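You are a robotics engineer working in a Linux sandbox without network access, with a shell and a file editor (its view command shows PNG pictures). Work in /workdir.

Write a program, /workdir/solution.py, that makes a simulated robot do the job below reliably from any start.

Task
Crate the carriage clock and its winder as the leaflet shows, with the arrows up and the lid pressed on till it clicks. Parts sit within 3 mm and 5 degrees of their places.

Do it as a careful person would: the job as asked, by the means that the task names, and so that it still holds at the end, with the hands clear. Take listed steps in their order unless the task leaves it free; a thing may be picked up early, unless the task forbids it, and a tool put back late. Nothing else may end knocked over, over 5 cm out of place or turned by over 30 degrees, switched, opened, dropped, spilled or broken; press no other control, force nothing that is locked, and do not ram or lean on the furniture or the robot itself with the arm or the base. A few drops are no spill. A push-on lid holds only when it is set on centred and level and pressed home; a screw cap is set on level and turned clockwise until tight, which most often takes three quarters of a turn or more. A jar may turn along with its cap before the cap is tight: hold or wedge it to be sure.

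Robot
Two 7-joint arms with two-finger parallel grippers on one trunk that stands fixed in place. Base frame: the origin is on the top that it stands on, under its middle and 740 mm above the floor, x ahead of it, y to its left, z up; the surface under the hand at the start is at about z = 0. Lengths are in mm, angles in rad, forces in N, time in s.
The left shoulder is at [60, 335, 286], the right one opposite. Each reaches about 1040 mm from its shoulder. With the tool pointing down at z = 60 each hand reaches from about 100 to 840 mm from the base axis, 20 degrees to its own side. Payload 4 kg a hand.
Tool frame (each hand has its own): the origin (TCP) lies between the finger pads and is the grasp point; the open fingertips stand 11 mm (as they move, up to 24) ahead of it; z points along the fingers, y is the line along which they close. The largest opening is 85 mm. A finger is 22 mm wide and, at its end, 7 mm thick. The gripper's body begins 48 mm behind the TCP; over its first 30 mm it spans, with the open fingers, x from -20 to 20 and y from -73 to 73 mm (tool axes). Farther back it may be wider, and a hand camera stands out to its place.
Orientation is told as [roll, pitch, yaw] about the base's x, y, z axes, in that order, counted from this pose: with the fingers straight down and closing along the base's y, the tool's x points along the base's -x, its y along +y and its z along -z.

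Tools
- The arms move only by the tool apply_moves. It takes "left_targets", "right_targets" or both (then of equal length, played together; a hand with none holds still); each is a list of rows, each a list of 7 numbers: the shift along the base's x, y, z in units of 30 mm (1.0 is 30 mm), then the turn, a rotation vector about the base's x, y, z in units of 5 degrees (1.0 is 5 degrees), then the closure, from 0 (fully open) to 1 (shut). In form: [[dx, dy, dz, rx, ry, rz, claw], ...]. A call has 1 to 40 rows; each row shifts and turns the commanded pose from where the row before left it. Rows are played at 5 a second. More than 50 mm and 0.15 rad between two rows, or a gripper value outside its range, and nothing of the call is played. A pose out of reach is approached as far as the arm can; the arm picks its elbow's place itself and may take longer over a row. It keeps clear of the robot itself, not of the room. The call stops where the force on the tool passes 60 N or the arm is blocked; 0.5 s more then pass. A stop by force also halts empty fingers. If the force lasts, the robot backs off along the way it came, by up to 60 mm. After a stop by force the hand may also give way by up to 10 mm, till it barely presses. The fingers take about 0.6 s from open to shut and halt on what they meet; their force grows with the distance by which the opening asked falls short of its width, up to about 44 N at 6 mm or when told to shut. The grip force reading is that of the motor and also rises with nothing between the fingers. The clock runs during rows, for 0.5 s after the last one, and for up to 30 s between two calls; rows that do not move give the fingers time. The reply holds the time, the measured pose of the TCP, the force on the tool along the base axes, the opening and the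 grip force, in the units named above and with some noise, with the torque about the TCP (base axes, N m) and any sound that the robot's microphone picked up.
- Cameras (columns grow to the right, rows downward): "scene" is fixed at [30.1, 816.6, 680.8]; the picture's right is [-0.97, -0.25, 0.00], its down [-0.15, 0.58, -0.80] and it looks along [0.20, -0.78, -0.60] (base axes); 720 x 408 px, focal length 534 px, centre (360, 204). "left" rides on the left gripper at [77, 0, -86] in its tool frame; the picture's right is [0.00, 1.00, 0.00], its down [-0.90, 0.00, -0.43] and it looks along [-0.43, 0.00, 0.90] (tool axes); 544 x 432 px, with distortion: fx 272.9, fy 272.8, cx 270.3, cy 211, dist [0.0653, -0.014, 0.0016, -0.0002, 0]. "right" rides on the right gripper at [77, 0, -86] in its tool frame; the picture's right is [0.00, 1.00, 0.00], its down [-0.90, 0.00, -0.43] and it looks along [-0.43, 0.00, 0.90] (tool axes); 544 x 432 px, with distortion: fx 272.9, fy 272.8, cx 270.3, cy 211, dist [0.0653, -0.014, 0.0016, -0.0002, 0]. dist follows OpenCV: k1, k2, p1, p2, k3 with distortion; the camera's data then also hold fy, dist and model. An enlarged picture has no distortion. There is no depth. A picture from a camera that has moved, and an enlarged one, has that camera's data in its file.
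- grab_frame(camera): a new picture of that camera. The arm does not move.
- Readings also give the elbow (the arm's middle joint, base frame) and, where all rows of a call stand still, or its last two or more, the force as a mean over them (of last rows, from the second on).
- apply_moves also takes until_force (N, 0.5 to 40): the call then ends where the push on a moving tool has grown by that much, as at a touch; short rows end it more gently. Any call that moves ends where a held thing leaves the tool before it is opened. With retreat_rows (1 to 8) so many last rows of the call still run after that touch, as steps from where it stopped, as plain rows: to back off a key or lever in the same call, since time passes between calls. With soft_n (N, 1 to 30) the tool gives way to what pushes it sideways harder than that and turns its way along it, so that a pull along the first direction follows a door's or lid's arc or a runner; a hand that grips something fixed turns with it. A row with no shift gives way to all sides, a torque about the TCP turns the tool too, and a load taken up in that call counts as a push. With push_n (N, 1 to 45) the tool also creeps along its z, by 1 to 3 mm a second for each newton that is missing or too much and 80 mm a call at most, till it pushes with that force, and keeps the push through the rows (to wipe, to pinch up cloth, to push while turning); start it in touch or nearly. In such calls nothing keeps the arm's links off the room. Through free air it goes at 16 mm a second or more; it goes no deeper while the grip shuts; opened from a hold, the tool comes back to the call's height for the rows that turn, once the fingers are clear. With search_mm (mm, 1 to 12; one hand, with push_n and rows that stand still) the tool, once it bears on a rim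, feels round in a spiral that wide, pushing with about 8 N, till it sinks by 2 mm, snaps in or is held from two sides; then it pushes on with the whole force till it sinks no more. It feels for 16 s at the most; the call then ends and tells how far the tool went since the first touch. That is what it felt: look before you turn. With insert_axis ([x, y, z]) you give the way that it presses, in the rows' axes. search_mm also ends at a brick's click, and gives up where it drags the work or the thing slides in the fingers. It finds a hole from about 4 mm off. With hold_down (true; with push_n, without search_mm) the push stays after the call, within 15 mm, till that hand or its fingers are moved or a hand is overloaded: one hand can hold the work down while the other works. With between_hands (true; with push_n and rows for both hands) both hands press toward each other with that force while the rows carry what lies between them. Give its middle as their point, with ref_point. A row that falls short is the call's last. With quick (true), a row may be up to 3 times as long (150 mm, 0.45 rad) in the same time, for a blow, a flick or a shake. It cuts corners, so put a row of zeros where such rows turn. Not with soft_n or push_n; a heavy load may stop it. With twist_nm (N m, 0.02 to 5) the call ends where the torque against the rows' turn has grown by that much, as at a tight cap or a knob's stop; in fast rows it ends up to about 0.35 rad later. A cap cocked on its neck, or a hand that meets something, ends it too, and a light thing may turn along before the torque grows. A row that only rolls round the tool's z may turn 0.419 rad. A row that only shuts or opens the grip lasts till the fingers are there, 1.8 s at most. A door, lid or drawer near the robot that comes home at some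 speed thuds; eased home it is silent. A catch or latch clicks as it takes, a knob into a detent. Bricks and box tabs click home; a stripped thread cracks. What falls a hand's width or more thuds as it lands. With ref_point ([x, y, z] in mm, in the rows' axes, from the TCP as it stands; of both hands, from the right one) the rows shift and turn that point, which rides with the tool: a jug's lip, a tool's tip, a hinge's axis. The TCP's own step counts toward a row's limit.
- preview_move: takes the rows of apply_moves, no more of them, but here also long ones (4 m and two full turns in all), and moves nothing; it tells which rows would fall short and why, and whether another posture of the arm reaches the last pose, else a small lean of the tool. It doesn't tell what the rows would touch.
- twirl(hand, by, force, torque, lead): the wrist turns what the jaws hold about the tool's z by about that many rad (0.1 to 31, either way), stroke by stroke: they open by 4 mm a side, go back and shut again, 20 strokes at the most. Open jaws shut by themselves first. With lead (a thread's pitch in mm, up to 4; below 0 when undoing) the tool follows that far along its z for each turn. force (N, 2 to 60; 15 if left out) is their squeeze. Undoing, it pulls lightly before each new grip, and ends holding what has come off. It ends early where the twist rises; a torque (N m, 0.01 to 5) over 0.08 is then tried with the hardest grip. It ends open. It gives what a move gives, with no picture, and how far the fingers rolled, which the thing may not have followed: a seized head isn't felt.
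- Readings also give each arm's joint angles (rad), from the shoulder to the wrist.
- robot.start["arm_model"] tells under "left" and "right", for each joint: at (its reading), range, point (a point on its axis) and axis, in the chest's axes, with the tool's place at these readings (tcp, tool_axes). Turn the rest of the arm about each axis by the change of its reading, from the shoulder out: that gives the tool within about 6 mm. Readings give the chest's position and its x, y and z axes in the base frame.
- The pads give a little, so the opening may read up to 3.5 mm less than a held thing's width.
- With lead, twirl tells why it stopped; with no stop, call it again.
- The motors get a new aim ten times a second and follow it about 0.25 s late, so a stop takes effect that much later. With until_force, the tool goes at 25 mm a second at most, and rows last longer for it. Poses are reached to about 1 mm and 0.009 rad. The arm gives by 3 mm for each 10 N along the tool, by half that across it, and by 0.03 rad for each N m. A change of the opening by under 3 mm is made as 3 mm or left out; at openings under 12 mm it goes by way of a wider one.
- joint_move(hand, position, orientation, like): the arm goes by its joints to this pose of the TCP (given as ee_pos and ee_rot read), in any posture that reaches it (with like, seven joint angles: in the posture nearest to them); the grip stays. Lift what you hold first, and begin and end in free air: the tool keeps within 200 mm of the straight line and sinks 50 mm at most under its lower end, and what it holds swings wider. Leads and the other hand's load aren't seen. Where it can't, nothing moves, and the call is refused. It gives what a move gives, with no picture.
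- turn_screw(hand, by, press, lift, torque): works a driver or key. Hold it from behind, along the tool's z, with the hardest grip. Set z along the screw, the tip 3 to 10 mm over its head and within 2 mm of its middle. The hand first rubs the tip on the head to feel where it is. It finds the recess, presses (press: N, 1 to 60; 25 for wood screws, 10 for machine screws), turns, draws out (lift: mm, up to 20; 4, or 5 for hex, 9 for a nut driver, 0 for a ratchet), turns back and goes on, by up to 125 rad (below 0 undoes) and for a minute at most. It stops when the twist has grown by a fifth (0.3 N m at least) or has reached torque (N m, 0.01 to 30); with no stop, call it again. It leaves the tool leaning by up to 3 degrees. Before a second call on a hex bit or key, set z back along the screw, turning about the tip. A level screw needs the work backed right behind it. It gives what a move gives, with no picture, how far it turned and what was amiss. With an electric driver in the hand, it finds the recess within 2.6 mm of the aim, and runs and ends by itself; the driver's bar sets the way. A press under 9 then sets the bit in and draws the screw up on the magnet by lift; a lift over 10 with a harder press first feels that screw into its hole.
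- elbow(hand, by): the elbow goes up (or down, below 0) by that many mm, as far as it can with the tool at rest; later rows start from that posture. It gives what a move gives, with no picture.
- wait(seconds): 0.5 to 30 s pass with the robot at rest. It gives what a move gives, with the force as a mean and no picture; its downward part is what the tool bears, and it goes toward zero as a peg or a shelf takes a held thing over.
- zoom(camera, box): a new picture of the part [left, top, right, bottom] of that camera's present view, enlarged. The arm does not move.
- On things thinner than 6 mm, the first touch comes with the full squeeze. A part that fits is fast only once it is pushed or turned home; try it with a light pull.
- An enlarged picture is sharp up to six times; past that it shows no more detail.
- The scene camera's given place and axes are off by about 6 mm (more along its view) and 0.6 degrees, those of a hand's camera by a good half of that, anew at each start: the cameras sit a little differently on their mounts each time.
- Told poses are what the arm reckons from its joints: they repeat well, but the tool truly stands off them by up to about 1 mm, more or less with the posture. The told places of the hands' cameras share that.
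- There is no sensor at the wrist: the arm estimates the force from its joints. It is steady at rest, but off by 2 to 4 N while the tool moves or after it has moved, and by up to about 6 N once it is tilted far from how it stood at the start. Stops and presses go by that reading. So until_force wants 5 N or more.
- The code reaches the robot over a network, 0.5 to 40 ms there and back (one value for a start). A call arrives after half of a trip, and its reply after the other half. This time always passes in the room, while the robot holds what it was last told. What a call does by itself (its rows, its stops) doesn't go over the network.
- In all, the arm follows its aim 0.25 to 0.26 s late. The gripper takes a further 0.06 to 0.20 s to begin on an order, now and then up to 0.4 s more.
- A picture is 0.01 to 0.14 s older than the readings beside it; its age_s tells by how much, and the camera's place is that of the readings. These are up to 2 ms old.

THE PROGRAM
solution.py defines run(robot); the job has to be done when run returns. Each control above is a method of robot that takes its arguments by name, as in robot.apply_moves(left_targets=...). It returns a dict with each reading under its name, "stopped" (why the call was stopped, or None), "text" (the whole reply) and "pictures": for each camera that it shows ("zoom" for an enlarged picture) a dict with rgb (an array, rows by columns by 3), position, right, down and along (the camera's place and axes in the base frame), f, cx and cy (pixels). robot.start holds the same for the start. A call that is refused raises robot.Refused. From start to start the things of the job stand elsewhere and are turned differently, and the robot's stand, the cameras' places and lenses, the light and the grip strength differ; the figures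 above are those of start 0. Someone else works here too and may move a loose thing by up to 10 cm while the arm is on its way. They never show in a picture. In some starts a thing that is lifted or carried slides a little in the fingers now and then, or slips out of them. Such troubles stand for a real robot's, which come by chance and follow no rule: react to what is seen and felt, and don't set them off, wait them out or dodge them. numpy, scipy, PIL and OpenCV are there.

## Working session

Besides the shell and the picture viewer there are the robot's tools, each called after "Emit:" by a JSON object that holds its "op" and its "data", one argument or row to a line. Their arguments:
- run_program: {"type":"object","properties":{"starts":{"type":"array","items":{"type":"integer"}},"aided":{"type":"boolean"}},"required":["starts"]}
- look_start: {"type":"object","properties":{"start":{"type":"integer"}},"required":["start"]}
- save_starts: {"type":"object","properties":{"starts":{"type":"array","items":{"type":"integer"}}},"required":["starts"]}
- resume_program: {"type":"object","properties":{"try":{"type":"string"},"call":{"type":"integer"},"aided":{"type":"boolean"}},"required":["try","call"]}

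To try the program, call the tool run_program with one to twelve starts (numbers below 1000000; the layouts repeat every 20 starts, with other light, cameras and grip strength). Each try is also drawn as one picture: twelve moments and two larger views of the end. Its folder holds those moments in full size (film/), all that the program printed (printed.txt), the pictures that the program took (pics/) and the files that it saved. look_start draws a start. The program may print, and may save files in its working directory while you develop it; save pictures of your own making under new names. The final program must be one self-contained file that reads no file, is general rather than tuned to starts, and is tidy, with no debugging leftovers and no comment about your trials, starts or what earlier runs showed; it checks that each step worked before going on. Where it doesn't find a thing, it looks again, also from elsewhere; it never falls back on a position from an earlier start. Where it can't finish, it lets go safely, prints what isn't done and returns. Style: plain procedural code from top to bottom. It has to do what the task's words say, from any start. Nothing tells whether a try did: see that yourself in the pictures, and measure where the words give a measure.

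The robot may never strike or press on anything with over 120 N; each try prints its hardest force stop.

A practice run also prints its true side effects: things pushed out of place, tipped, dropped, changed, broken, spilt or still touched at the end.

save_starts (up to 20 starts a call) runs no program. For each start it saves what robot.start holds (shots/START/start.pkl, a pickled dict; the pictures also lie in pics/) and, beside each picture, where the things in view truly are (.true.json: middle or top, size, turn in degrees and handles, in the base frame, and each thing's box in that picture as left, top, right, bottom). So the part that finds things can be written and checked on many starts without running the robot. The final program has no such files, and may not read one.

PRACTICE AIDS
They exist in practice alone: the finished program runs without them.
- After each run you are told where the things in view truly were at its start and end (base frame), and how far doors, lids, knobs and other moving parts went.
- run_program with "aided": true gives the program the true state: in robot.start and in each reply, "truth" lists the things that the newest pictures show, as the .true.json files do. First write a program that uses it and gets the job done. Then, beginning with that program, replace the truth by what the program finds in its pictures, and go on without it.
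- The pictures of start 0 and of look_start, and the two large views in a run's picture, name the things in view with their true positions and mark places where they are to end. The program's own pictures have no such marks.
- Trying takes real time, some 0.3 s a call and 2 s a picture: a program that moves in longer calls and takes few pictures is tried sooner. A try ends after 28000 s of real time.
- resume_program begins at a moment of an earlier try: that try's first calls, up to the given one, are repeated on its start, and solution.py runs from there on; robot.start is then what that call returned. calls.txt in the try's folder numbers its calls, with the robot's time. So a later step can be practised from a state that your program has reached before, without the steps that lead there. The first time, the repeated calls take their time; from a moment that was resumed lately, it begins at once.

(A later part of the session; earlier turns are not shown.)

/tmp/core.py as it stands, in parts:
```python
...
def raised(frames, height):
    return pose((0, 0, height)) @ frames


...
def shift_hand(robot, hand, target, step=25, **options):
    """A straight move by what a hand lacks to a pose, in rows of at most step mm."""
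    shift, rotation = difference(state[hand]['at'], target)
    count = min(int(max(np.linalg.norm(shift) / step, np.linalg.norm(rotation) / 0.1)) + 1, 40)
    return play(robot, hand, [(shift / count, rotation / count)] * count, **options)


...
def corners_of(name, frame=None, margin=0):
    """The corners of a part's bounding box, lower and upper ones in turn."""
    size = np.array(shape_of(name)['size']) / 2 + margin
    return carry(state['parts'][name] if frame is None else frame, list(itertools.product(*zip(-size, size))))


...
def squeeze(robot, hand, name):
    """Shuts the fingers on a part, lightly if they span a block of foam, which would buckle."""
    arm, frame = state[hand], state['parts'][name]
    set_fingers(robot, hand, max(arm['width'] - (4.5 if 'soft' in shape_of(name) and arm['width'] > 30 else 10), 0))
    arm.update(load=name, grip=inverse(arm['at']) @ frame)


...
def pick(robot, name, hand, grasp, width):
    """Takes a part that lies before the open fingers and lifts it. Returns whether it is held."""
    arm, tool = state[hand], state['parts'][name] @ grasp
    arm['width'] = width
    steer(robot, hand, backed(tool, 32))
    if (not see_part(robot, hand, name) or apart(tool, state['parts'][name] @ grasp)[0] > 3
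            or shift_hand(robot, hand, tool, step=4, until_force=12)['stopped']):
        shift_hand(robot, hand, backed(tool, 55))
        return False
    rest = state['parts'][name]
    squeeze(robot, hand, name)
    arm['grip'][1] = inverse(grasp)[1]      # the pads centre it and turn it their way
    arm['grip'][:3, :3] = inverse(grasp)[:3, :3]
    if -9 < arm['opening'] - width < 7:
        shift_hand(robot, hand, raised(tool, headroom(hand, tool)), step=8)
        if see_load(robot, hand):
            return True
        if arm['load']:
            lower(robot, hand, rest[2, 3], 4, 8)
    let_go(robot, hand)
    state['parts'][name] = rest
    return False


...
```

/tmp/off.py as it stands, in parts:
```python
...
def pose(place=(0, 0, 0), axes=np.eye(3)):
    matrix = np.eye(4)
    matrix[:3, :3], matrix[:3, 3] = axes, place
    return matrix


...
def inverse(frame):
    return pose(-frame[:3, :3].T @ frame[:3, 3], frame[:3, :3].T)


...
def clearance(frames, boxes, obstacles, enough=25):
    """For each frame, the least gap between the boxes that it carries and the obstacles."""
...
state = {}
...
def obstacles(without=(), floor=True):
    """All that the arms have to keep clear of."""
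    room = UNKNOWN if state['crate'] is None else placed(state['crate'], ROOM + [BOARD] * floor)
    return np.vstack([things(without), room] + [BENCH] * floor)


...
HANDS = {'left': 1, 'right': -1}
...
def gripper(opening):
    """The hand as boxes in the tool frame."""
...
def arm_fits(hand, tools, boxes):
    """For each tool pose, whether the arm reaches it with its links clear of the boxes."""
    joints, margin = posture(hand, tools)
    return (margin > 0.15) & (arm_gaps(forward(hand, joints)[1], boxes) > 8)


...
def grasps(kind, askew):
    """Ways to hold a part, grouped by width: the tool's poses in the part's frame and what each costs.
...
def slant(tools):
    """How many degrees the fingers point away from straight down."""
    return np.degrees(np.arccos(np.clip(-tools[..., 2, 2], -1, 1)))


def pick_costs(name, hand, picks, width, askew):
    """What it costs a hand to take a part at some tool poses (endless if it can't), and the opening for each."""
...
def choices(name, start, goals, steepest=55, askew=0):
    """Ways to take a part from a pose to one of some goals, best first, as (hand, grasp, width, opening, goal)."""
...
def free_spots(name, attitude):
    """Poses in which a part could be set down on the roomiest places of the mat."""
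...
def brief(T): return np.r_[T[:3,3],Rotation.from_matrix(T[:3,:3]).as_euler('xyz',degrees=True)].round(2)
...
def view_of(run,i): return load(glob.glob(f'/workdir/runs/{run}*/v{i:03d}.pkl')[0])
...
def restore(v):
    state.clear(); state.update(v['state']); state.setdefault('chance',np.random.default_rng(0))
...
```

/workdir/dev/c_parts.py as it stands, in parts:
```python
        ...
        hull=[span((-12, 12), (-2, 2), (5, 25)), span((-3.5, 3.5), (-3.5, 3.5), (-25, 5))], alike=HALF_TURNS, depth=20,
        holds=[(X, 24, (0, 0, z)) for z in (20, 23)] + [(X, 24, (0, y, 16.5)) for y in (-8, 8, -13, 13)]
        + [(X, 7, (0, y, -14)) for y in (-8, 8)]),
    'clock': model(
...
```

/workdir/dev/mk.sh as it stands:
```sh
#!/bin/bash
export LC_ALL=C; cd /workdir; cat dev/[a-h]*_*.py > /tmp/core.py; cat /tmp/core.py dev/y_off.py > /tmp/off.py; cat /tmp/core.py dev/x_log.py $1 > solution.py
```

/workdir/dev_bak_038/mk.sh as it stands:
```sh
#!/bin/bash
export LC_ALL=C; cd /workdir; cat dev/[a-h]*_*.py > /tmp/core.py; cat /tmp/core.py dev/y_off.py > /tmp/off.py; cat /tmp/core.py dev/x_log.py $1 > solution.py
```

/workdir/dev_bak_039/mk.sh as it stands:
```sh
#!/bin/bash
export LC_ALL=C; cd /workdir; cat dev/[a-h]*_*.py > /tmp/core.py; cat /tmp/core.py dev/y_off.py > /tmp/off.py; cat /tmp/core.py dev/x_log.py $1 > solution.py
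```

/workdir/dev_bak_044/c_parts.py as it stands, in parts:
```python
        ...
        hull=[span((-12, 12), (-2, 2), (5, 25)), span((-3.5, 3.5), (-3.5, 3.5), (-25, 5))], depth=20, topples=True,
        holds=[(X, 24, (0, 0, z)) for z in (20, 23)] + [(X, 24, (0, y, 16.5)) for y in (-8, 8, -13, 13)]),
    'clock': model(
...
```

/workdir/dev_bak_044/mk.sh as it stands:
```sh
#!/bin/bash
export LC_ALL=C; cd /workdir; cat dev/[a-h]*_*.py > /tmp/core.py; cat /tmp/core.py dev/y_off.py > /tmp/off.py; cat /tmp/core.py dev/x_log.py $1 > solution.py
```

Emit:
{"op": "run_program", "data": {
  "starts": [166,169,171,174],
  "aided": true
}}

```text
start 166: the program ran to its end; ended at 196 s after 117 calls; force stops 0; side effects: none; picture: runs/046_start166/film.png
truly, at the start (base frame, mm): foam bed middle [305.0, 332.0, 29.0], turned -88.0 degrees; carriage clock middle [255.0, 629.0, 20.0], turned -155.0 degrees; clock winder middle [200.0, 475.0, 43.0], turned -90.0 degrees; foam cap middle [109.0, 111.0, 20.0], turned 85.0 degrees; corner post middle [385.0, 300.0, 78.0], turned -90.0 degrees; corner post middle [385.0, 365.0, 78.0], turned -90.0 degrees; corner post middle [385.0, 430.0, 78.0], turned -90.0 degrees; corner post middle [385.0, 495.0, 78.0], turned -90.0 degrees; long panel middle [400.0, -80.0, 61.0], turned -90.0 degrees; short panel middle [400.0, -225.0, 61.0], turned -90.0 degrees; long panel middle [345.0, -80.0, 61.0], turned -90.0 degrees; short panel middle [345.0, -225.0, 61.0], turned -90.0 degrees; crate lid middle [141.0, -185.0, 31.0], turned -165.0 degrees; crate base middle [285.0, 130.0, 37.0], turned -90.0 degrees; crate leaflet middle [556.0, 144.0, 133.0], turned -91.0 degrees; crate job board middle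 [285.0, 130.0, 15.0], turned -90.0 degrees
truly, at the end (base frame, mm): foam bed middle [284.0, 130.0, 69.0], turned -90.0 degrees; carriage clock middle [255.0, 629.0, 20.0], turned -155.0 degrees; clock winder middle [236.0, 435.0, 17.0], turned -73.0 degrees; foam cap middle [109.0, 111.0, 20.0], turned 85.0 degrees; corner post middle [385.0, 300.0, 78.0], turned -90.0 degrees; corner post middle [385.0, 365.0, 78.0], turned -90.0 degrees; corner post middle [385.0, 430.0, 78.0], turned -90.0 degrees; corner post middle [385.0, 495.0, 78.0], turned -90.0 degrees; long panel middle [400.0, -80.0, 61.0], turned -90.0 degrees; long panel middle [345.0, -80.0, 61.0], turned -90.0 degrees; short panel middle [345.0, -225.0, 61.0], turned -90.0 degrees; crate lid middle [141.0, -185.0, 31.0], turned -165.0 degrees; orange t-shirt middle [271.0, -470.0, 32.0], its own corners (two of the hem, then the upper outer ends) [[186.0, -485.0, 2.0], [263.0, -467.0, 1.0], [319.0, -569.0, 1.0], [214.0, -397.0, 1.0]], the middle of its top edge [361.0, -498.0, 2.0], 20% lying open; towel middle [272.0, 786.0, 21.0], its own corners [[236.0, 759.0, 3.0], [321.0, 681.0, 3.0], [300.0, 943.0, 5.0], [138.0, 787.0, 4.0]], 30% lying open
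The clock is crated and the lid is on.
bed:p ! winder:l winder:s winder:s winder:s winder:s winder:s winder:s winder:s winder:s winder:s GAVEUP-winder t 196 pics 43 cpu 19

start 169: the program ran to its end; ended at 199 s after 130 calls; force stops 0; side effects: none; picture: runs/046_start169/film.png
truly, at the start (base frame, mm): foam bed middle [269.0, 308.0, 29.0], turned -4.0 degrees; carriage clock middle [311.0, 415.0, 50.0], turned 90.0 degrees; clock winder middle [200.0, 475.0, 43.0], turned -90.0 degrees; foam cap middle [132.0, 84.0, 26.0], turned -104.0 degrees; corner post middle [385.0, 300.0, 78.0], turned -90.0 degrees; corner post middle [385.0, 365.0, 78.0], turned -90.0 degrees; corner post middle [385.0, 430.0, 78.0], turned -90.0 degrees; corner post middle [385.0, 495.0, 78.0], turned -90.0 degrees; long panel middle [400.0, -80.0, 61.0], turned -90.0 degrees; short panel middle [400.0, -225.0, 61.0], turned -90.0 degrees; long panel middle [345.0, -80.0, 61.0], turned -90.0 degrees; short panel middle [345.0, -225.0, 61.0], turned -90.0 degrees; crate lid middle [135.0, -178.0, 31.0], turned 20.0 degrees; crate base middle [285.0, 130.0, 37.0], turned -90.0 degrees; crate leaflet middle [562.0, 140.0, 133.0], turned -91.0 degrees; crate job board middle [285.0, 130.0, 15.0], turned -90.0 degrees
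truly, at the end (base frame, mm): foam bed middle [285.0, 130.0, 69.0], turned -90.0 degrees; carriage clock middle [311.0, 415.0, 50.0], turned 90.0 degrees; clock winder middle [256.0, 382.0, 17.0], turned -28.0 degrees; foam cap middle [132.0, 84.0, 26.0], turned -104.0 degrees; corner post middle [385.0, 300.0, 78.0], turned -90.0 degrees; corner post middle [385.0, 365.0, 78.0], turned -90.0 degrees; corner post middle [385.0, 430.0, 78.0], turned -90.0 degrees; corner post middle [385.0, 495.0, 78.0], turned -90.0 degrees; long panel middle [400.0, -80.0, 61.0], turned -90.0 degrees; short panel middle [400.0, -225.0, 61.0], turned -90.0 degrees; long panel middle [345.0, -80.0, 61.0], turned -90.0 degrees; short panel middle [345.0, -225.0, 61.0], turned -90.0 degrees; crate lid middle [135.0, -178.0, 31.0], turned 20.0 degrees; orange t-shirt middle [271.0, -470.0, 32.0], its own corners (two of the hem, then the upper outer ends) [[186.0, -485.0, 2.0], [263.0, -467.0, 1.0], [319.0, -569.0, 1.0], [214.0, -397.0, 1.0]], the middle of its top edge [361.0, -498.0, 2.0], 20% lying open; towel middle [272.0, 786.0, 21.0], its own corners [[236.0, 759.0, 3.0], [321.0, 681.0, 3.0], [300.0, 943.0, 5.0], [138.0, 787.0, 4.0]], 30% lying open
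The clock is crated and the lid is on.
bed:p ! winder:l winder:l winder:s winder:s winder:s winder:s winder:s winder:s winder:s winder:s GAVEUP-winder t 199 pics 46 cpu 18

start 171: the program ran to its end; ended at 493 s after 283 calls; force stops 0; side effects: none; picture: runs/046_start171/film.png
truly, at the start (base frame, mm): foam bed middle [474.0, 111.0, 29.0], turned -93.0 degrees; carriage clock middle [372.0, 599.0, 44.0], turned -110.0 degrees; clock winder middle [250.0, 475.0, 43.0], turned -90.0 degrees; foam cap middle [172.0, 246.0, 24.0], turned 14.0 degrees; corner post middle [435.0, 300.0, 78.0], turned -90.0 degrees; corner post middle [435.0, 365.0, 78.0], turned -90.0 degrees; corner post middle [435.0, 430.0, 78.0], turned -90.0 degrees; corner post middle [435.0, 495.0, 78.0], turned -90.0 degrees; long panel middle [450.0, -80.0, 61.0], turned -90.0 degrees; short panel middle [450.0, -225.0, 61.0], turned -90.0 degrees; long panel middle [395.0, -80.0, 61.0], turned -90.0 degrees; short panel middle [395.0, -225.0, 61.0], turned -90.0 degrees; crate lid middle [245.0, -223.0, 31.0], turned 141.0 degrees; crate leaflet middle [615.0, 130.0, 133.0], turned -90.0 degrees; crate base middle [335.0, 130.0, 37.0], turned -90.0 degrees; crate job board middle [335.0, 130.0, 15.0], turned -90.0 degrees
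truly, at the end (base frame, mm): foam bed middle [335.0, 130.0, 69.0], turned -90.0 degrees; carriage clock middle [372.0, 599.0, 44.0], turned -110.0 degrees; clock winder middle [353.0, 9.0, 17.0], turned 55.0 degrees; foam cap middle [172.0, 246.0, 24.0], turned 14.0 degrees; corner post middle [435.0, 300.0, 78.0], turned -90.0 degrees; corner post middle [435.0, 365.0, 78.0], turned -90.0 degrees; corner post middle [435.0, 430.0, 78.0], turned -90.0 degrees; corner post middle [435.0, 495.0, 78.0], turned -90.0 degrees; short panel middle [450.0, -225.0, 61.0], turned -90.0 degrees; long panel middle [395.0, -80.0, 61.0], turned -90.0 degrees; crate lid middle [245.0, -223.0, 31.0], turned 141.0 degrees; orange t-shirt middle [321.0, -471.0, 32.0], its own corners (two of the hem, then the upper outer ends) [[236.0, -485.0, 2.0], [313.0, -467.0, 1.0], [369.0, -569.0, 1.0], [264.0, -397.0, 1.0]], the middle of its top edge [411.0, -499.0, 2.0], 20% lying open; towel middle [322.0, 786.0, 21.0], its own corners [[286.0, 759.0, 3.0], [372.0, 681.0, 3.0], [351.0, 942.0, 5.0], [188.0, 787.0, 4.0]], 30% lying open
The clock is crated and the lid is on.
bed:p ! winder:l winder:l winder:l winder:l winder:l winder:l winder:l winder:l winder:l winder:l GAVEUP-winder t 493 pics 68 cpu 25

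start 174: the program ran to its end; ended at 327 s after 216 calls; force stops 0; side effects: none; picture: runs/046_start174/film.png
truly, at the start (base frame, mm): foam bed middle [327.0, 207.0, 29.0], turned 0.0 degrees; carriage clock middle [548.0, 304.0, 20.0], turned 77.0 degrees; clock winder middle [250.0, 325.0, 43.0], turned -90.0 degrees; foam cap middle [190.0, 130.0, 26.0], turned -70.0 degrees; corner post middle [435.0, 150.0, 78.0], turned -90.0 degrees; corner post middle [435.0, 215.0, 78.0], turned -90.0 degrees; corner post middle [435.0, 280.0, 78.0], turned -90.0 degrees; corner post middle [435.0, 345.0, 78.0], turned -90.0 degrees; long panel middle [450.0, -230.0, 61.0], turned -90.0 degrees; short panel middle [450.0, -375.0, 61.0], turned -90.0 degrees; long panel middle [395.0, -230.0, 61.0], turned -90.0 degrees; short panel middle [395.0, -375.0, 61.0], turned -90.0 degrees; crate lid middle [231.0, -350.0, 31.0], turned -16.0 degrees; crate leaflet middle [608.0, 33.0, 133.0], turned -91.0 degrees; crate base middle [335.0, -20.0, 37.0], turned -90.0 degrees; crate job board middle [335.0, -20.0, 15.0], turned -90.0 degrees
truly, at the end (base frame, mm): foam bed middle [334.0, -20.0, 69.0], turned -90.0 degrees; carriage clock middle [548.0, 304.0, 20.0], turned 77.0 degrees; clock winder middle [334.0, -67.0, 89.0], turned -89.0 degrees; foam cap middle [190.0, 130.0, 26.0], turned -70.0 degrees; corner post middle [435.0, 150.0, 78.0], turned -90.0 degrees; corner post middle [435.0, 215.0, 78.0], turned -90.0 degrees; corner post middle [435.0, 280.0, 78.0], turned -90.0 degrees; corner post middle [435.0, 345.0, 78.0], turned -90.0 degrees; long panel middle [450.0, -230.0, 61.0], turned -90.0 degrees; short panel middle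 [450.0, -375.0, 61.0], turned -90.0 degrees; long panel middle [395.0, -230.0, 61.0], turned -90.0 degrees; short panel middle [395.0, -375.0, 61.0], turned -90.0 degrees; crate lid middle [231.0, -350.0, 31.0], turned -16.0 degrees; orange t-shirt middle [321.0, -620.0, 32.0], its own corners (two of the hem, then the upper outer ends) [[236.0, -635.0, 2.0], [313.0, -617.0, 1.0], [369.0, -719.0, 1.0], [264.0, -547.0, 1.0]], the middle of its top edge [411.0, -648.0, 2.0], 20% lying open
The clock is crated and the lid is on.
bed:p ! winder:l winder:l winder:l winder:l winder:l winder:p t 327 pics 62 cpu 13
```

```bash
cd /workdir; for r in 174 171 169; do echo == $r; dev/lg 046_start$r "DROP" 400 | grep -v "inspect ->\|move_part\|lower to" | sed 's/refit #[0-9]* //; s/ n [0-9]* d \[[^]]*\]//' | head -$([ $r = 169 ] && echo 14 || echo 34) | cut -c1-135; done
```

```text
== 174
[76 109] DROP winder [-223.5 -57.72 100.96 -20.1 0.28 -28.23]
[84 121] inspect v[25, 26] UNSEEN sup [0.1, 0.18, 0.22, 0.2] [-223.9 -57.9 38.7 -20.1 0.3 -28.2] 
[88 134] search (24, 7, 50) v[27, 28] 0.56 [-214.69 -33.62 19.46 93.55 -4.45 132.13] 
[88 134] plan winder n 11 final False right w 24 o 46.0 slant 6/0 goal [-280 -100 17.5 90 0 134.8] 
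[91 141] see_part v[29] sup [0.89, 0.89, 0.94] [-214.9 -34 19.5 93.1 -4.5 132.6] 
[97 146] see_part v[30] sup [0.89, 0.89, 0.95] [-215.7 -34.7 20.5 90 -6.2 132.7] 
[101 151] see_load v[31] sup [0.79, 0.88, 0.89, 0.86] [-216.5 -34.8 67.2 90.4 -5.1 130.8] 
[101 151] pick -> True 
[103 153] see_load v[32] sup [0.93, 0.92] [-280 -100.3 52.5 90 -0.2 134.8] 
[104 153] see_load v[33] sup [0.93, 0.91] [-280 -100.3 52.5 89.9 -0.3 134.8] 
[110 161] apply r [-266.1 -85.1 40.3] F [-0.5, -1.8, 1.3] o 24.0 {'until_force': 8} STOP ["stopped in row 8 (right hand): the force on 
[116 174] inspect v[34, 35] sup [0.61, 0.87, 0.84, 0.85] [-278.5 -98.1 18.6 92.7 7.2 135.6] 
[116 174] plan winder n 2 final False right w 24 o 46.0 slant 47/46 goal [-280 -100 39 0 0 -45.2] 
[119 179] see_part v[36] sup [1.0] [-278.4 -97.9 19.2 92.3 6.7 135.7] 
[124 184] see_part v[37] sup [0.9, 0.93] [-276.8 -96.3 19.3 91 6.8 135.1] 
[128 189] pick -> False 
[133 199] inspect v[38, 39] sup [0.2, 0.4, 0.83, 0.83] [-282.7 -100.9 17.8 90.6 -6.2 160.2] 
[133 199] plan winder n 8 final False right w 7 o 29.0 slant 6/0 goal [-280 -100 17.5 90 0 134.8] 
[137 213] see_part v[40] sup [0.93, 0.94] [-282.9 -101.4 18.4 89.9 -6.2 160.6] 
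[143 218] see_part v[41] sup [0.93, 0.94] [-283 -102 18.9 89.2 -6.2 160.6] 
[148 226] pick -> False 
[152 236] inspect v[42, 43] UNSEEN sup [0.14, 0.21, 0.17, 0.2] [-283 -102 18.9 89.2 -6.2 160.6] 
[156 246] search (24, 7, 50) v[44, 45] 0.54 [-264.95 -86.3 18.36 89.62 5.81 143.68] 
[156 246] plan winder n 2 final False right w 24 o 46.0 slant 45/45 goal [160 0 39 0 0 134.8] 
[159 252] see_part v[46] sup [0.87, 0.93] [-265.2 -85.8 19.4 89.9 5.7 143.3] 
[165 257] see_part v[47] sup [0.94] [-265.2 -85.8 20 90 5.7 143.] 
[169 262] see_load v[48] sup [0.66, 0.71, 0.86, 0.88] [-266.1 -86.2 61.8 89.3 5.4 142.7] 
[169 262] pick -> True 
[172 269] see_load v[49] sup [0.99] [160.3 0.9 73.4 -0.2 0.2 135.1] 
[173 269] see_load v[50] sup [0.98] [160.4 1 73.5 -0.2 0.2 135.1] 
[186 287] inspect v[51, 52] sup [0.47, 0.9, 0.9] [157.3 -3.4 40 -0.6 0.5 133.2] 
[186 287] plan winder n 94 final True right w 24 o 46.0 slant 1/0 goal [47 0 89 0 0 180.] 
[191 297] fit #64 see_site v[53, 54, 55] sup 0.88 [1.02 -1.19 -0.33 -0.13 0.05 0.17] 
[193 299] see_part v[56] sup [0.98] [157.2 -2.9 39.6 -0.7 0.1 133.2] 
== 171
[88 143] DROP winder [-300.87 -75.27 92.47 -19.21 -0.09 -18.91]
[96 153] inspect v[27, 28] UNSEEN sup [0.18, 0.15, 0.47, 0.38] [-300.9 -75.1 38.8 -19.1 -0.1 -19.1] 
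[100 165] search (24, 7, 50) v[29, 30] 0.54 [-292.53 -54.16 18.88 92.6 3.63 153.78] 
[100 165] plan winder n 2 final False left w 24 o 46.0 slant 4/0 goal [160 0 17.5 90 0 45.07] 
[103 172] see_part v[31] sup [0.82, 0.87, 0.82, 0.8] [-292.4 -54.5 18.5 92.4 5.3 156.] 
[107 175] see_part v[32] sup [0.87, 0.91, 0.91] [-292.9 -54.1 17.9 91.8 6 152.8] 
[111 180] see_load v[33] sup [0.84, 0.93] [-293.3 -53.9 63.5 90.2 5.8 154.4] 
[111 180] pick -> True 
[115 187] see_load v[34] sup [0.82, 0.91, 0.89] [160.6 -0.2 53.6 93 -0.4 44.9] 
[117 188] see_load v[35] sup [0.93, 0.93] [160 0.1 52.7 90.2 -0.1 44.8] 
[132 210] inspect v[36, 37] sup [0.72, 0.79, 0.85, 0.78] [160.2 -0.8 18.2 91.7 -6.9 46.1] 
[132 210] plan winder n 5 final False left w 24 o 46.0 slant 46/46 goal [-160 -0 39 0 0 90.07] 
[135 223] see_part v[38] sup [0.9, 0.9, 0.92] [160.8 -1.1 18.1 91.6 -6.9 45.8] 
[140 227] see_part v[39] sup [0.87, 0.87, 0.9] [160.6 -1 18.3 91.5 -6.9 45.7] 
[144 233] pick -> False 
[149 246] inspect v[40, 41] sup [0.23, 0.37, 0.81, 0.94] [157.7 1.8 18.6 91.4 6.9 16.4] 
[149 246] plan winder n 3 final False left w 24 o 46.0 slant 32/30 goal [160 0 17.5 90 0 45.07] 
[152 249] see_part v[42] sup [1.0] [157.8 1.1 18.6 91.9 6.7 16.3] 
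[158 255] see_part v[43] sup [0.99] [157.7 0.5 18.6 92 6.8 16.4] 
[162 261] pick -> False 
[167 269] inspect v[44, 45] sup [0.35, 0.75, 0.77, 0.74] [156 3.6 18.4 93 3.6 9.8] 
[167 269] plan winder n 3 final False left w 24 o 46.0 slant 33/30 goal [160 0 17.5 90 0 45.07] 
[170 281] see_part v[46] sup [0.94] [154.8 3.1 18.2 93.1 3.6 9.] 
[175 286] see_part v[47] sup [0.95] [155 3.1 18.3 93.1 3.6 8.6] 
[179 292] pick -> False 
[184 307] inspect v[48, 49] sup [0.41, 0.92] [153.3 4.4 17.9 91.2 -4.9 -1.] 
[184 307] plan winder n 5 final False left w 24 o 32.0 slant 32/30 goal [160 0 17.5 90 0 45.07] 
[190 331] see_part v[50] sup [0.9, 0.9, 0.91] [152.6 3.9 18.3 91.2 -4.9 -1.] 
[196 336] see_part v[51] sup [0.92, 0.97] [153.4 4 19.1 91.2 -4.9 -1.] 
[200 342] pick -> False 
[204 356] inspect v[52, 53] sup [0.57, 0.76, 0.89, 0.85] [154 5.9 18.2 92.8 5.8 5.3] 
[204 356] plan winder n 3 final False left w 24 o 46.0 slant 33/30 goal [160 0 17.5 90 0 45.07] 
[210 373] see_part v[54] sup [1.0] [153.7 5.7 18.6 92.5 6.3 5.] 
[216 379] see_part v[55] sup [0.88, 0.88, 0.88] [153.9 5.3 18.8 92.3 6.5 4.8] 
== 169
[67 105] DROP winder [-179.24 -50.17 104.41 -20.44 -0.89 57.94]
[75 114] inspect v[24, 25] UNSEEN sup [0.04, 0.15, 0.21, 0.13] [-179.3 -50.1 38.8 -20.3 -0.6 57.8] 
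[79 120] search (24, 7, 50) v[26, 27] 0.59 [-199.44 -36.21 19.46 92.35 7.04 -127.25] 
[79 120] plan winder n 2 final False right w 24 o 46.0 slant 43/45 goal [-280 -100 17.5 90 0 -44.99] 
[84 133] see_part v[28] UNSEEN sup [0.0, 0.18, 0.21, 0.36] [-199.4 -36.2 19.5 92.4 7 -127.2] 
[96 156] inspect v[29, 30] UNSEEN sup [0.0, 0.02, 0.1, 0.0] [-199.4 -36.2 19.5 92.4 7 -127.2] 
[100 161] search (24, 7, 50) v[31, 32] 0.41 [-250.46 -29.81 18.43 91.45 -3.85 -118.1] 
[100 161] plan winder n 0 final False 
[105 172] inspect v[33, 34] sup [0.96] [-250.8 -29.1 18.4 91.6 -3.8 -117.4] 
[105 172] plan winder n 0 final False 
[109 176] inspect v[35, 36] sup [0.97] [-251 -29.1 18.6 91.6 -3.8 -117.2] 
[109 176] plan winder n 0 final False 
[113 180] inspect v[37, 38] sup [0.95] [-250.7 -29 18.4 91.5 -3.7 -117.2] 
[113 180] plan winder n 0 final False 
```

```bash
cd /workdir; dev/lg 046_start171 "v\[39\]" 6 1 | cut -c1-150; dev/lg 046_start171 "v\[43\]" 5 1 | cut -c1-150;  dev/lg 046_start174 "v\[37\]" 5 1 | cut -c1-150; dev/lg 046_start174 "v\[41\]" 6 1 | cut -c1-150; dev/lg 046_start174 "v\[47\]" 5 1 | cut -c1-150; dev/vs 046_start174 2 37 48
```

```text
[140 227] refit #50 see_part v[39] sup [0.87, 0.87, 0.9] n 87 d [0.2 0.2] [160.6 -1 18.3 91.5 -6.9 45.7] 
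[141 229] apply l [178.4 -22.6 40.9] F [-0.4, 0.3, 0.6] o 46.0 {'until_force': 12} 
[142 230] apply l [178.5 -22.5 40.8] F [-0.4, 0.3, 0.7] o 14.0 
[143 232] apply l [178.5 -22.5 40.8] F [-0.4, 0.4, 0.6] o 32.0 
[144 233] apply l [205.4 -42 72.7] F [0.0, 0.8, -0.4] o 32.0 
[144 233] pick -> False 
[158 255] refit #58 see_part v[43] sup [0.99] n 87 d [0.6 0.2] [157.7 0.5 18.6 92 6.8 16.4] 
[159 257] apply l [167.5 -22.3 42.5] F [-0.8, 0.8, 1.2] o 46.0 {'until_force': 12} 
[160 258] apply l [167.6 -22.4 42.6] F [-0.9, -0.5, 1.4] o 14.0 
[161 259] apply l [167.6 -22.4 42.5] F [-0.7, -0.3, 1.0] o 32.0 
[162 261] apply l [178.3 -43.9 81.4] F [0.0, 0.6, -0.1] o 32.0 
[124 184] refit #39 see_part v[37] sup [0.9, 0.93] n 74 d [2.3 1.4] [-276.8 -96.3 19.3 91 6.8 135.1] 
[125 186] apply r [-261.1 -76.2 41.3] F [-0.2, -2.9, 0.9] o 45.9 {'until_force': 12} 
[126 187] apply r [-261.1 -76.2 41.4] F [-0.1, -2.9, 0.8] o 14.1 
[127 188] apply r [-261.1 -76.2 41.3] F [-0.1, -2.9, 0.7] o 32.1 
[128 189] apply r [-233.6 -56.9 72.1] F [-0.8, -0.7, -0.5] o 32.1 
[143 218] refit #46 see_part v[41] sup [0.93, 0.94] n 87 d [0.8 0.7] [-283 -102 18.9 89.2 -6.2 160.6] 
[144 221] apply r [-284.6 -116.2 40.6] F [0.6, 0.3, 0.8] o 28.8 {'until_force': 12} 
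[145 222] apply r [-284.7 -116.3 40.8] F [0.3, 0.1, 1.5] o 6.9 
[146 224] apply r [-285.4 -115.3 87.2] F [-1.9, -0.8, -0.9] o 0.0 
[147 225] apply r [-285.7 -115.3 85.8] F [-1.7, -0.6, -0.2] o 14.7 
[148 226] apply r [-281.3 -117.2 131.7] F [-1.2, 0.4, 1.0] o 14.7 
[165 257] refit #54 see_part v[47] sup [0.94] n 87 d [0.5 0.3] [-265.2 -85.8 20 90 5.7 143.] 
[166 260] apply r [-250.7 -62.6 43.1] F [0.1, -1.5, 0.5] o 45.9 {'until_force': 12} 
[167 261] apply r [-250.6 -62.6 43.] F [0.2, -1.5, 0.7] o 24.0 
[168 262] apply r [-251.3 -62.2 88.] F [-1.2, -1.0, 0.2] o 24.0 
[169 262] refit #57 see_load v[48] sup [0.66, 0.71, 0.86, 0.88] n 87 d [3.4 0.9] [-266.1 -86.2 61.8 89.3 5.4 142.7] 
```

View /tmp/m1.png

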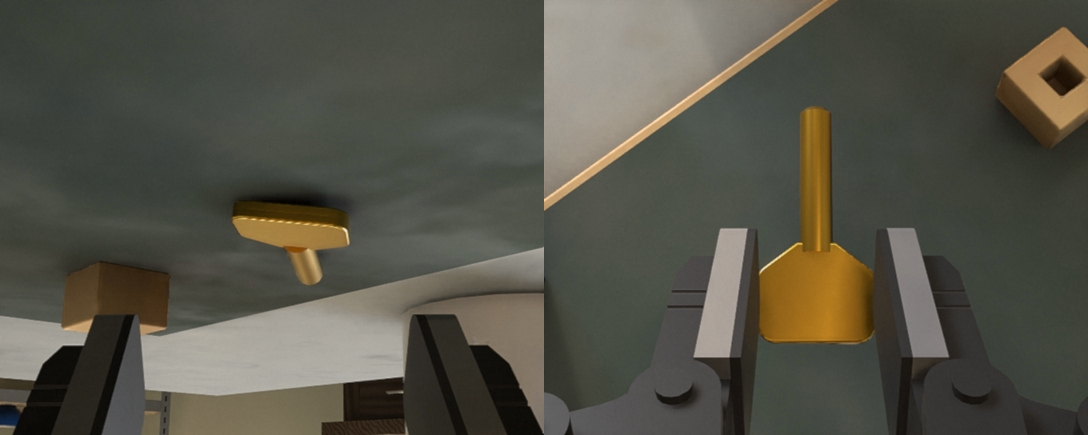

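```bash
cd /workdir; dev/lg 046_start166 "DROP" 8 | grep "search\|plan" | cut -c1-130; cat > /tmp/q.py <<'E'
exec(open('/tmp/off.py').read())
for run,i in [('046_start166',34),('046_start169',36),('045_start164',30)]:
    v=view_of(run,i); restore(v); F=state['parts']['winder']; print(run,brief(inverse(state['crate'])@F),{k:brief(inverse(state['crate'])@state['parts'][k])[[0,1,5]].round() for k in('clock','foam cap')})
    world=obstacles(['winder']); around=obstacles(['winder'],floor=False)
    for w,tools,costs in grasps('winder',0):
        P=F@tools; k=slant(P)<58; P=P[k]
        a=clearance(P,gripper(w),world,5)>0; b=clearance(P,gripper(w),around,5)>0
        print(w,len(P),'clear',a.sum(),'but floor',b.sum(),[(arm_fits(h,P,world).sum(),(arm_fits(h,P,world)&a).sum(),np.isfinite(pick_costs('winder',h,P,w,0)[0]).sum()) for h in HANDS])
    spots=free_spots('winder',pose(axes=Rotation.align_vectors([Z],[Y*np.sign(F[2,1])])[0].as_matrix())); on=free_spots('winder',pose())
    print([brief(inverse(state['crate'])@s)[:2].round().tolist() for s in spots[::8]],[len(choices('winder',s,on)) for s in spots]); print([len(choices('winder',F,s[None])) for s in spots])
E
python3 /tmp/q.py
```

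```text
[84 132] search (24, 7, 50) v[26, 27] 0.47 [-305.22 -46.45 18.76 90.96 -6.54 -163.79] 
[84 132] plan winder n 0 final False 
046_start166 [-304.67  -46.07   17.25   90.66   -5.81 -162.81] {'clock': array([-495.,  -26.,  114.]), 'foam cap': array([  20., -176.,   -5.])}
24 78 clear 0 but floor 33 [(np.int64(0), np.int64(0), np.int64(0)), (np.int64(0), np.int64(0), np.int64(0))]
7 24 clear 2 but floor 13 [(np.int64(1), np.int64(0), np.int64(0)), (np.int64(0), np.int64(0), np.int64(0))]
[[-160.0, 0.0], [160.0, 0.0], [-280.0, -100.0]] [0, 0, 0, 0, 1, 0, 0, 0, 0, 0, 0, 0, 0, 0, 0, 0, 0, 4, 0, 1, 1, 0, 0, 0]
[0, 0, 0, 0, 0, 0, 0, 0, 0, 0, 0, 0, 0, 0, 0, 0, 0, 0, 0, 0, 0, 0, 0, 0]
046_start169 [-250.8   -29.13   18.43   91.62   -3.8  -117.45] {'clock': array([-289.,   26.,    1.]), 'foam cap': array([  17., -141.,  -21.])}
24 78 clear 0 but floor 10 [(np.int64(19), np.int64(0), np.int64(0)), (np.int64(17), np.int64(0), np.int64(0))]
7 24 clear 2 but floor 15 [(np.int64(3), np.int64(0), np.int64(0)), (np.int64(6), np.int64(0), np.int64(0))]
[[-160.0, 0.0], [160.0, -0.0], [-280.0, -100.0]] [0, 0, 0, 0, 0, 0, 0, 0, 0, 0, 0, 0, 0, 0, 0, 0, 0, 0, 0, 0, 1, 1, 0, 0]
[0, 0, 0, 0, 0, 0, 0, 0, 0, 0, 0, 0, 0, 0, 0, 0, 0, 0, 0, 0, 0, 0, 0, 0]
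045_start164 [-314.06  -62.44   18.02   91.93   -6.03  171.07] {'clock': array([-319.,   -1., -114.]), 'foam cap': array([-123., -131.,   -9.])}
24 78 clear 0 but floor 0 [(np.int64(5), np.int64(0), np.int64(0)), (np.int64(10), np.int64(0), np.int64(0))]
7 24 clear 0 but floor 0 [(np.int64(3), np.int64(0), np.int64(0)), (np.int64(4), np.int64(0), np.int64(0))]
[[-160.0, 0.0], [160.0, 0.0], [-280.0, -100.0]] [0, 0, 0, 0, 0, 0, 0, 0, 0, 0, 0, 0, 0, 0, 0, 0, 0, 4, 0, 0, 0, 0, 0, 0]
[0, 0, 0, 0, 0, 0, 0, 0, 0, 0, 0, 0, 0, 0, 0, 0, 0, 0, 0, 0, 0, 0, 0, 0]
```

```bash
cd /workdir; python3 - <<'E'
p='dev/c_parts.py'; s=open(p).read()
s=s.replace('''for y in (-8, 8, -13, 13)]
        + [(X, 7, (0, y, -14)) for y in (-8, 8)]),''','''for y in (-8, 8, -13, 13)]),''')
open(p,'w').write(s)
p='dev/h_work.py'; s=open(p).read()
s=s.replace('''    rest = state['parts'][name]
    squeeze(robot, hand, name)
''','''    rest = state['parts'][name]
    if np.ptp(corners_of(name)[:, 2]) < 15:     # it lies so flat that the fingertips have to reach down to the mat
        shift_hand(robot, hand, raised(tool, -7), step=1, until_force=5)
    squeeze(robot, hand, name)
''')
open(p,'w').write(s)
E
bash dev/mk.sh /tmp/drop4.py; awk 'length>120' /tmp/core.py
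```

```text
(no output)
```

Emit:
{"op": "run_program", "data": {
  "starts": [171,174,178,162],
  "aided": true
}}

```text
start 171: the program ran to its end; ended at 224 s after 133 calls; force stops 0; side effects: none; picture: runs/047_start171/film.png
truly, at the start (base frame, mm): foam bed middle [474.0, 111.0, 29.0], turned -93.0 degrees; carriage clock middle [372.0, 599.0, 44.0], turned -110.0 degrees; clock winder middle [250.0, 475.0, 43.0], turned -90.0 degrees; foam cap middle [172.0, 246.0, 24.0], turned 14.0 degrees; corner post middle [435.0, 300.0, 78.0], turned -90.0 degrees; corner post middle [435.0, 365.0, 78.0], turned -90.0 degrees; corner post middle [435.0, 430.0, 78.0], turned -90.0 degrees; corner post middle [435.0, 495.0, 78.0], turned -90.0 degrees; long panel middle [450.0, -80.0, 61.0], turned -90.0 degrees; short panel middle [450.0, -225.0, 61.0], turned -90.0 degrees; long panel middle [395.0, -80.0, 61.0], turned -90.0 degrees; short panel middle [395.0, -225.0, 61.0], turned -90.0 degrees; crate lid middle [245.0, -223.0, 31.0], turned 141.0 degrees; crate leaflet middle [615.0, 130.0, 133.0], turned -90.0 degrees; crate base middle [335.0, 130.0, 37.0], turned -90.0 degrees; crate job board middle [335.0, 130.0, 15.0], turned -90.0 degrees
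truly, at the end (base frame, mm): foam bed middle [335.0, 130.0, 69.0], turned -90.0 degrees; carriage clock middle [372.0, 599.0, 44.0], turned -110.0 degrees; clock winder middle [281.0, 424.0, 17.0], turned -108.0 degrees; foam cap middle [172.0, 246.0, 24.0], turned 14.0 degrees; corner post middle [435.0, 300.0, 78.0], turned -90.0 degrees; corner post middle [435.0, 365.0, 78.0], turned -90.0 degrees; corner post middle [435.0, 430.0, 78.0], turned -90.0 degrees; corner post middle [435.0, 495.0, 78.0], turned -90.0 degrees; short panel middle [450.0, -225.0, 61.0], turned -90.0 degrees; long panel middle [395.0, -80.0, 61.0], turned -90.0 degrees; crate lid middle [245.0, -223.0, 31.0], turned 141.0 degrees; orange t-shirt middle [321.0, -471.0, 32.0], its own corners (two of the hem, then the upper outer ends) [[236.0, -485.0, 2.0], [313.0, -467.0, 1.0], [369.0, -569.0, 1.0], [264.0, -397.0, 1.0]], the middle of its top edge [411.0, -499.0, 2.0], 20% lying open; towel middle [322.0, 786.0, 21.0], its own corners [[286.0, 759.0, 3.0], [372.0, 681.0, 3.0], [351.0, 942.0, 5.0], [188.0, 787.0, 4.0]], 30% lying open
The clock is crated and the lid is on.
bed:p ! winder:l winder:s winder:s winder:s winder:s winder:s winder:s winder:s winder:s winder:s GAVEUP-winder t 224 pics 47 cpu 20

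start 174: the program ran to its end; ended at 372 s after 238 calls; force stops 0; side effects: none; picture: runs/047_start174/film.png
truly, at the start (base frame, mm): foam bed middle [327.0, 207.0, 29.0], turned 0.0 degrees; carriage clock middle [548.0, 304.0, 20.0], turned 77.0 degrees; clock winder middle [250.0, 325.0, 43.0], turned -90.0 degrees; foam cap middle [190.0, 130.0, 26.0], turned -70.0 degrees; corner post middle [435.0, 150.0, 78.0], turned -90.0 degrees; corner post middle [435.0, 215.0, 78.0], turned -90.0 degrees; corner post middle [435.0, 280.0, 78.0], turned -90.0 degrees; corner post middle [435.0, 345.0, 78.0], turned -90.0 degrees; long panel middle [450.0, -230.0, 61.0], turned -90.0 degrees; short panel middle [450.0, -375.0, 61.0], turned -90.0 degrees; long panel middle [395.0, -230.0, 61.0], turned -90.0 degrees; short panel middle [395.0, -375.0, 61.0], turned -90.0 degrees; crate lid middle [231.0, -350.0, 31.0], turned -16.0 degrees; crate leaflet middle [608.0, 33.0, 133.0], turned -91.0 degrees; crate base middle [335.0, -20.0, 37.0], turned -90.0 degrees; crate job board middle [335.0, -20.0, 15.0], turned -90.0 degrees
truly, at the end (base frame, mm): foam bed middle [335.0, -20.0, 69.0], turned -90.0 degrees; carriage clock middle [548.0, 304.0, 20.0], turned 77.0 degrees; clock winder middle [334.0, -179.0, 17.0], turned 91.0 degrees; foam cap middle [190.0, 130.0, 26.0], turned -70.0 degrees; corner post middle [435.0, 150.0, 78.0], turned -90.0 degrees; corner post middle [435.0, 215.0, 78.0], turned -90.0 degrees; corner post middle [435.0, 280.0, 78.0], turned -90.0 degrees; corner post middle [435.0, 345.0, 78.0], turned -90.0 degrees; long panel middle [450.0, -230.0, 61.0], turned -90.0 degrees; short panel middle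 [450.0, -375.0, 61.0], turned -90.0 degrees; long panel middle [395.0, -230.0, 61.0], turned -90.0 degrees; short panel middle [395.0, -375.0, 61.0], turned -90.0 degrees; crate lid middle [231.0, -350.0, 31.0], turned -16.0 degrees; orange t-shirt middle [321.0, -620.0, 32.0], its own corners (two of the hem, then the upper outer ends) [[236.0, -635.0, 2.0], [313.0, -617.0, 1.0], [369.0, -719.0, 1.0], [264.0, -547.0, 1.0]], the middle of its top edge [411.0, -648.0, 2.0], 20% lying open
The clock is crated and the lid is on.
bed:p ! winder:l winder:l winder:l winder:a winder:l winder:l winder:s winder:s winder:l winder:l GAVEUP-winder t 372 pics 64 cpu 15

start 178: the program ran to its end; ended at 219 s after 147 calls; force stops 0; side effects: none; picture: runs/047_start178/film.png
truly, at the start (base frame, mm): foam bed middle [340.0, 390.0, 29.0], turned -90.0 degrees; carriage clock middle [434.0, 681.0, 20.0], turned -154.0 degrees; clock winder middle [250.0, 525.0, 43.0], turned -90.0 degrees; foam cap middle [212.0, 239.0, 26.0], turned -111.0 degrees; corner post middle [435.0, 350.0, 78.0], turned -90.0 degrees; corner post middle [435.0, 415.0, 78.0], turned -90.0 degrees; corner post middle [435.0, 480.0, 78.0], turned -90.0 degrees; corner post middle [435.0, 545.0, 78.0], turned -90.0 degrees; long panel middle [450.0, -30.0, 61.0], turned -90.0 degrees; short panel middle [450.0, -175.0, 61.0], turned -90.0 degrees; long panel middle [395.0, -30.0, 61.0], turned -90.0 degrees; short panel middle [395.0, -175.0, 61.0], turned -90.0 degrees; crate lid middle [213.0, -148.0, 31.0], turned -46.0 degrees; crate base middle [335.0, 180.0, 37.0], turned -90.0 degrees; crate job board middle [335.0, 180.0, 15.0], turned -90.0 degrees; crate leaflet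 middle [613.0, 168.0, 133.0], turned -89.0 degrees
truly, at the end (base frame, mm): foam bed middle [334.0, 180.0, 69.0], turned -90.0 degrees; carriage clock middle [434.0, 681.0, 20.0], turned -154.0 degrees; clock winder middle [335.0, 134.0, 89.0], turned -90.0 degrees; foam cap middle [212.0, 239.0, 26.0], turned -111.0 degrees; corner post middle [435.0, 350.0, 78.0], turned -90.0 degrees; corner post middle [435.0, 415.0, 78.0], turned -90.0 degrees; corner post middle [435.0, 480.0, 78.0], turned -90.0 degrees; corner post middle [435.0, 545.0, 78.0], turned -90.0 degrees; long panel middle [450.0, -30.0, 61.0], turned -90.0 degrees; short panel middle [450.0, -175.0, 61.0], turned -90.0 degrees; long panel middle [395.0, -30.0, 61.0], turned -90.0 degrees; short panel middle [395.0, -175.0, 61.0], turned -90.0 degrees; crate lid middle [213.0, -148.0, 31.0], turned -46.0 degrees; orange t-shirt middle [321.0, -420.0, 32.0], its own corners (two of the hem, then the upper outer ends) [[236.0, -435.0, 2.0], [313.0, -417.0, 1.0], [369.0, -519.0, 1.0], [264.0, -347.0, 1.0]], the middle of its top edge [411.0, -448.0, 2.0], 20% lying open; towel middle [322.0, 836.0, 21.0], its own corners [[286.0, 809.0, 3.0], [371.0, 731.0, 3.0], [350.0, 993.0, 5.0], [188.0, 837.0, 4.0]], 30% lying open
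The clock is crated and the lid is on.
bed:p ! winder:l winder:l winder:p t 219 pics 45 cpu 10

start 162: the program ran to its end; ended at 233 s after 127 calls; force stops 0; side effects: none; picture: runs/047_start162/film.png
truly, at the start (base frame, mm): foam bed middle [346.0, 306.0, 29.0], turned 126.0 degrees; carriage clock middle [485.0, 382.0, 50.0], turned -100.0 degrees; clock winder middle [250.0, 425.0, 43.0], turned -90.0 degrees; foam cap middle [197.0, 155.0, 26.0], turned 99.0 degrees; corner post middle [435.0, 250.0, 78.0], turned -90.0 degrees; corner post middle [435.0, 315.0, 78.0], turned -90.0 degrees; corner post middle [435.0, 380.0, 78.0], turned -90.0 degrees; corner post middle [435.0, 445.0, 78.0], turned -90.0 degrees; long panel middle [450.0, -130.0, 61.0], turned -90.0 degrees; short panel middle [450.0, -275.0, 61.0], turned -90.0 degrees; long panel middle [395.0, -130.0, 61.0], turned -90.0 degrees; short panel middle [395.0, -275.0, 61.0], turned -90.0 degrees; crate lid middle [239.0, -223.0, 31.0], turned -136.0 degrees; crate leaflet middle [615.0, 80.0, 133.0], turned -90.0 degrees; crate base middle [335.0, 80.0, 37.0], turned -90.0 degrees; crate job board middle [335.0, 80.0, 15.0], turned -90.0 degrees
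truly, at the end (base frame, mm): foam bed middle [335.0, 80.0, 69.0], turned -90.0 degrees; carriage clock middle [485.0, 382.0, 50.0], turned -100.0 degrees; clock winder middle [282.0, 341.0, 17.0], turned -50.0 degrees; foam cap middle [197.0, 155.0, 26.0], turned 99.0 degrees; corner post middle [435.0, 250.0, 78.0], turned -90.0 degrees; corner post middle [435.0, 315.0, 78.0], turned -90.0 degrees; corner post middle [435.0, 380.0, 78.0], turned -90.0 degrees; corner post middle [435.0, 445.0, 78.0], turned -90.0 degrees; short panel middle [450.0, -275.0, 61.0], turned -90.0 degrees; short panel middle [395.0, -275.0, 61.0], turned -90.0 degrees; crate lid middle [239.0, -223.0, 31.0], turned -135.0 degrees; orange t-shirt middle [321.0, -521.0, 32.0], its own corners (two of the hem, then the upper outer ends) [[236.0, -535.0, 2.0], [313.0, -517.0, 1.0], [369.0, -619.0, 1.0], [264.0, -447.0, 1.0]], the middle of its top edge [411.0, -549.0, 2.0], 20% lying open; towel middle [322.0, 736.0, 21.0], its own corners [[286.0, 709.0, 3.0], [372.0, 631.0, 3.0], [351.0, 892.0, 5.0], [188.0, 737.0, 4.0]], 30% lying open
The clock is crated and the lid is on.
bed:p ! winder:l winder:l winder:s winder:s winder:s winder:s winder:s winder:s winder:s winder:s GAVEUP-winder t 233 pics 45 cpu 13
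```

```bash
cd /workdir; for r in 174 162 171; do echo == $r; dev/lg 047_start$r "DROP" 400 | grep "plan\|pick ->\|FAILED\|UNSEEN\|STOP\|inspect v\|search" | sed 's/refit #[0-9]* //; s/ n [0-9]* d \[[^]]*\]//; s/STOP.*/STOP/' | head -$([ $r = 174 ] && echo 34 || echo 9) | cut -c1-125; done
```

```text
== 174
[81 117] inspect v[25, 26] UNSEEN sup [0.02, 0.14, 0.3, 0.29] [-224.2 -57.5 39.1 -19.3 1.7 -27.8] 
[85 130] search (24, 7, 50) v[27, 28] 0.52 [-209.81 -33.08 18.48 92.05 -2.84 156.29] 
[85 130] plan winder n 5 final False right w 24 o 46.0 slant 3/0 goal [-280 -100 17.5 90 -0 134.79] 
[95 144] pick -> False 
[99 154] inspect v[31, 32] sup [0.62, 0.94] [-209.7 -33.4 17.8 89.9 -6.2 157.2] 
[99 154] plan winder n 3 final False right w 24 o 46.0 slant 31/30 goal [-280 -100 17.5 90 0 -135.21] 
[110 172] apply r [-203.8 -27.1 41.3] F [-0.6, 1.4, 3.2] o 45.9 {'until_force': 5} STOP
[112 174] apply r [-203.5 -26.6 51.1] F [-0.1, 0.9, -0.2] o 14.1 STOP
[114 176] pick -> False 
[118 185] inspect v[35, 36] sup [0.42, 0.86, 0.83, 0.83] [-212.1 -31.1 17.8 90.4 -4.6 157.8] 
[118 185] plan winder n 6 final False right w 24 o 46.0 slant 5/0 goal [-280 -100 17.5 90 -0 134.79] 
[121 196] plan winder n 5 final False right w 24 o 46.0 slant 4/0 goal [-280 -100 17.5 90 -0 134.79] 
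[134 210] pick -> True 
[151 240] inspect v[43, 44] sup [0.74, 0.86, 0.9] [159.5 -0.8 18.9 92.8 6.8 0.4] 
[151 240] plan winder n 3 final False left w 24 o 46.0 slant 33/30 goal [160 -0 17.5 90 0 -0.21] 
[164 266] apply l [163.1 -26.4 40.8] F [-0.6, 0.6, 0.1] o 46.5 {'until_force': 5} STOP
[167 269] pick -> False 
[173 279] inspect v[47, 48] sup [0.44, 0.84, 0.87, 0.88] [158.2 2.6 18 92.6 -5.8 0.1] 
[173 279] plan winder n 0 final False 
[179 291] inspect v[49, 50] sup [0.8, 0.8, 0.8, 0.8] [158.4 2.6 18 92.3 -5.9 0.2] 
[179 291] plan winder n 0 final False 
[185 302] inspect v[51, 52] sup [0.8, 0.8, 0.8, 0.8] [158.4 2.6 18 92 -6 0.2] 
[185 302] plan winder n 3 final False left w 24 o 46.0 slant 32/30 goal [160 -0 17.5 90 0 -0.21] 
[196 316] apply l [156.1 -22.3 40.7] F [-0.3, -2.6, 0.4] o 46.5 {'until_force': 5} STOP
[199 320] pick -> True 
[212 336] inspect v[58, 59] sup [0.76, 0.79, 0.83, 0.81] [159.8 -1 18.4 92.1 6.4 0.9] 
[212 336] plan winder n 3 final False left w 24 o 46.0 slant 33/30 goal [160 -0 17.5 90 0 -0.21] 
[223 351] apply l [163.2 -26.4 41.1] F [-0.7, -0.2, 0.2] o 45.6 {'until_force': 5} STOP
[226 353] pick -> True 
== 162
[76 130] inspect v[24, 25] UNSEEN sup [0.04, 0.16, 0.24, 0.16] [-243.3 -62.7 38.7 -20.4 0.3 59.2] 
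[80 138] search (24, 7, 50) v[26, 27] 0.52 [-263.35 -49.57 19.23 92.1 6.44 -125.66] 
[80 138] plan winder n 2 final False left w 24 o 46.0 slant 33/30 goal [-280 -100 17.5 90 0 134.97] 
[91 154] apply l [-285.6 -37 41.] F [-2.8, -0.2, 0.9] o 46.1 {'until_force': 5} STOP
[92 155] apply l [-286.5 -36.6 41.6] F [-1.9, 1.3, 0.9] o 13.9 STOP
[94 157] pick -> False 
[98 162] inspect v[30, 31] sup [0.37, 0.78, 0.84, 0.83] [-261.2 -51.8 17.5 91.7 -4.8 -140.2] 
[98 162] plan winder n 0 final False 
[102 172] inspect v[32, 33] sup [0.89, 0.9, 0.91] [-261.2 -52 17 91.4 -4.9 -140.6] 
== 171
[96 153] inspect v[28, 29] UNSEEN sup [0.11, 0.13, 0.38, 0.4] [-301.3 -75.6 38.8 -19.5 -0.2 -19.6] 
[100 165] search (24, 7, 50) v[30, 31] 0.59 [-293.63 -54.94 18.85 92.54 -3.61 161.97] 
[100 165] plan winder n 0 final False 
[104 171] inspect v[32, 33] sup [0.98] [-293.4 -54.7 18.1 91.8 -4 162.8] 
[104 171] plan winder n 0 final False 
[108 178] inspect v[34, 35] sup [0.95] [-293.6 -54.6 18.3 91.5 -4.4 163.1] 
[108 178] plan winder n 0 final False 
[112 185] inspect v[36, 37] sup [0.96] [-293.5 -54.6 17.9 91.1 -4.7 163.3] 
[112 185] plan winder n 0 final False 
```

```bash
cd /workdir; bash dev/mk.sh; tail -5 solution.py; python3 -m pyflakes /tmp/core.py 2>&1 | head
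```

```text
_run=run
def run(robot):
    try: _run(Spy(robot))
    finally:
        pickle.dump(FITS,open('fits.pkl','wb')); print(' '.join(CL['res']),'t',round(CL['t']),'pics',CL['v'],'cpu',round(time.process_time()))
python3.13: No module named pyflakes
```

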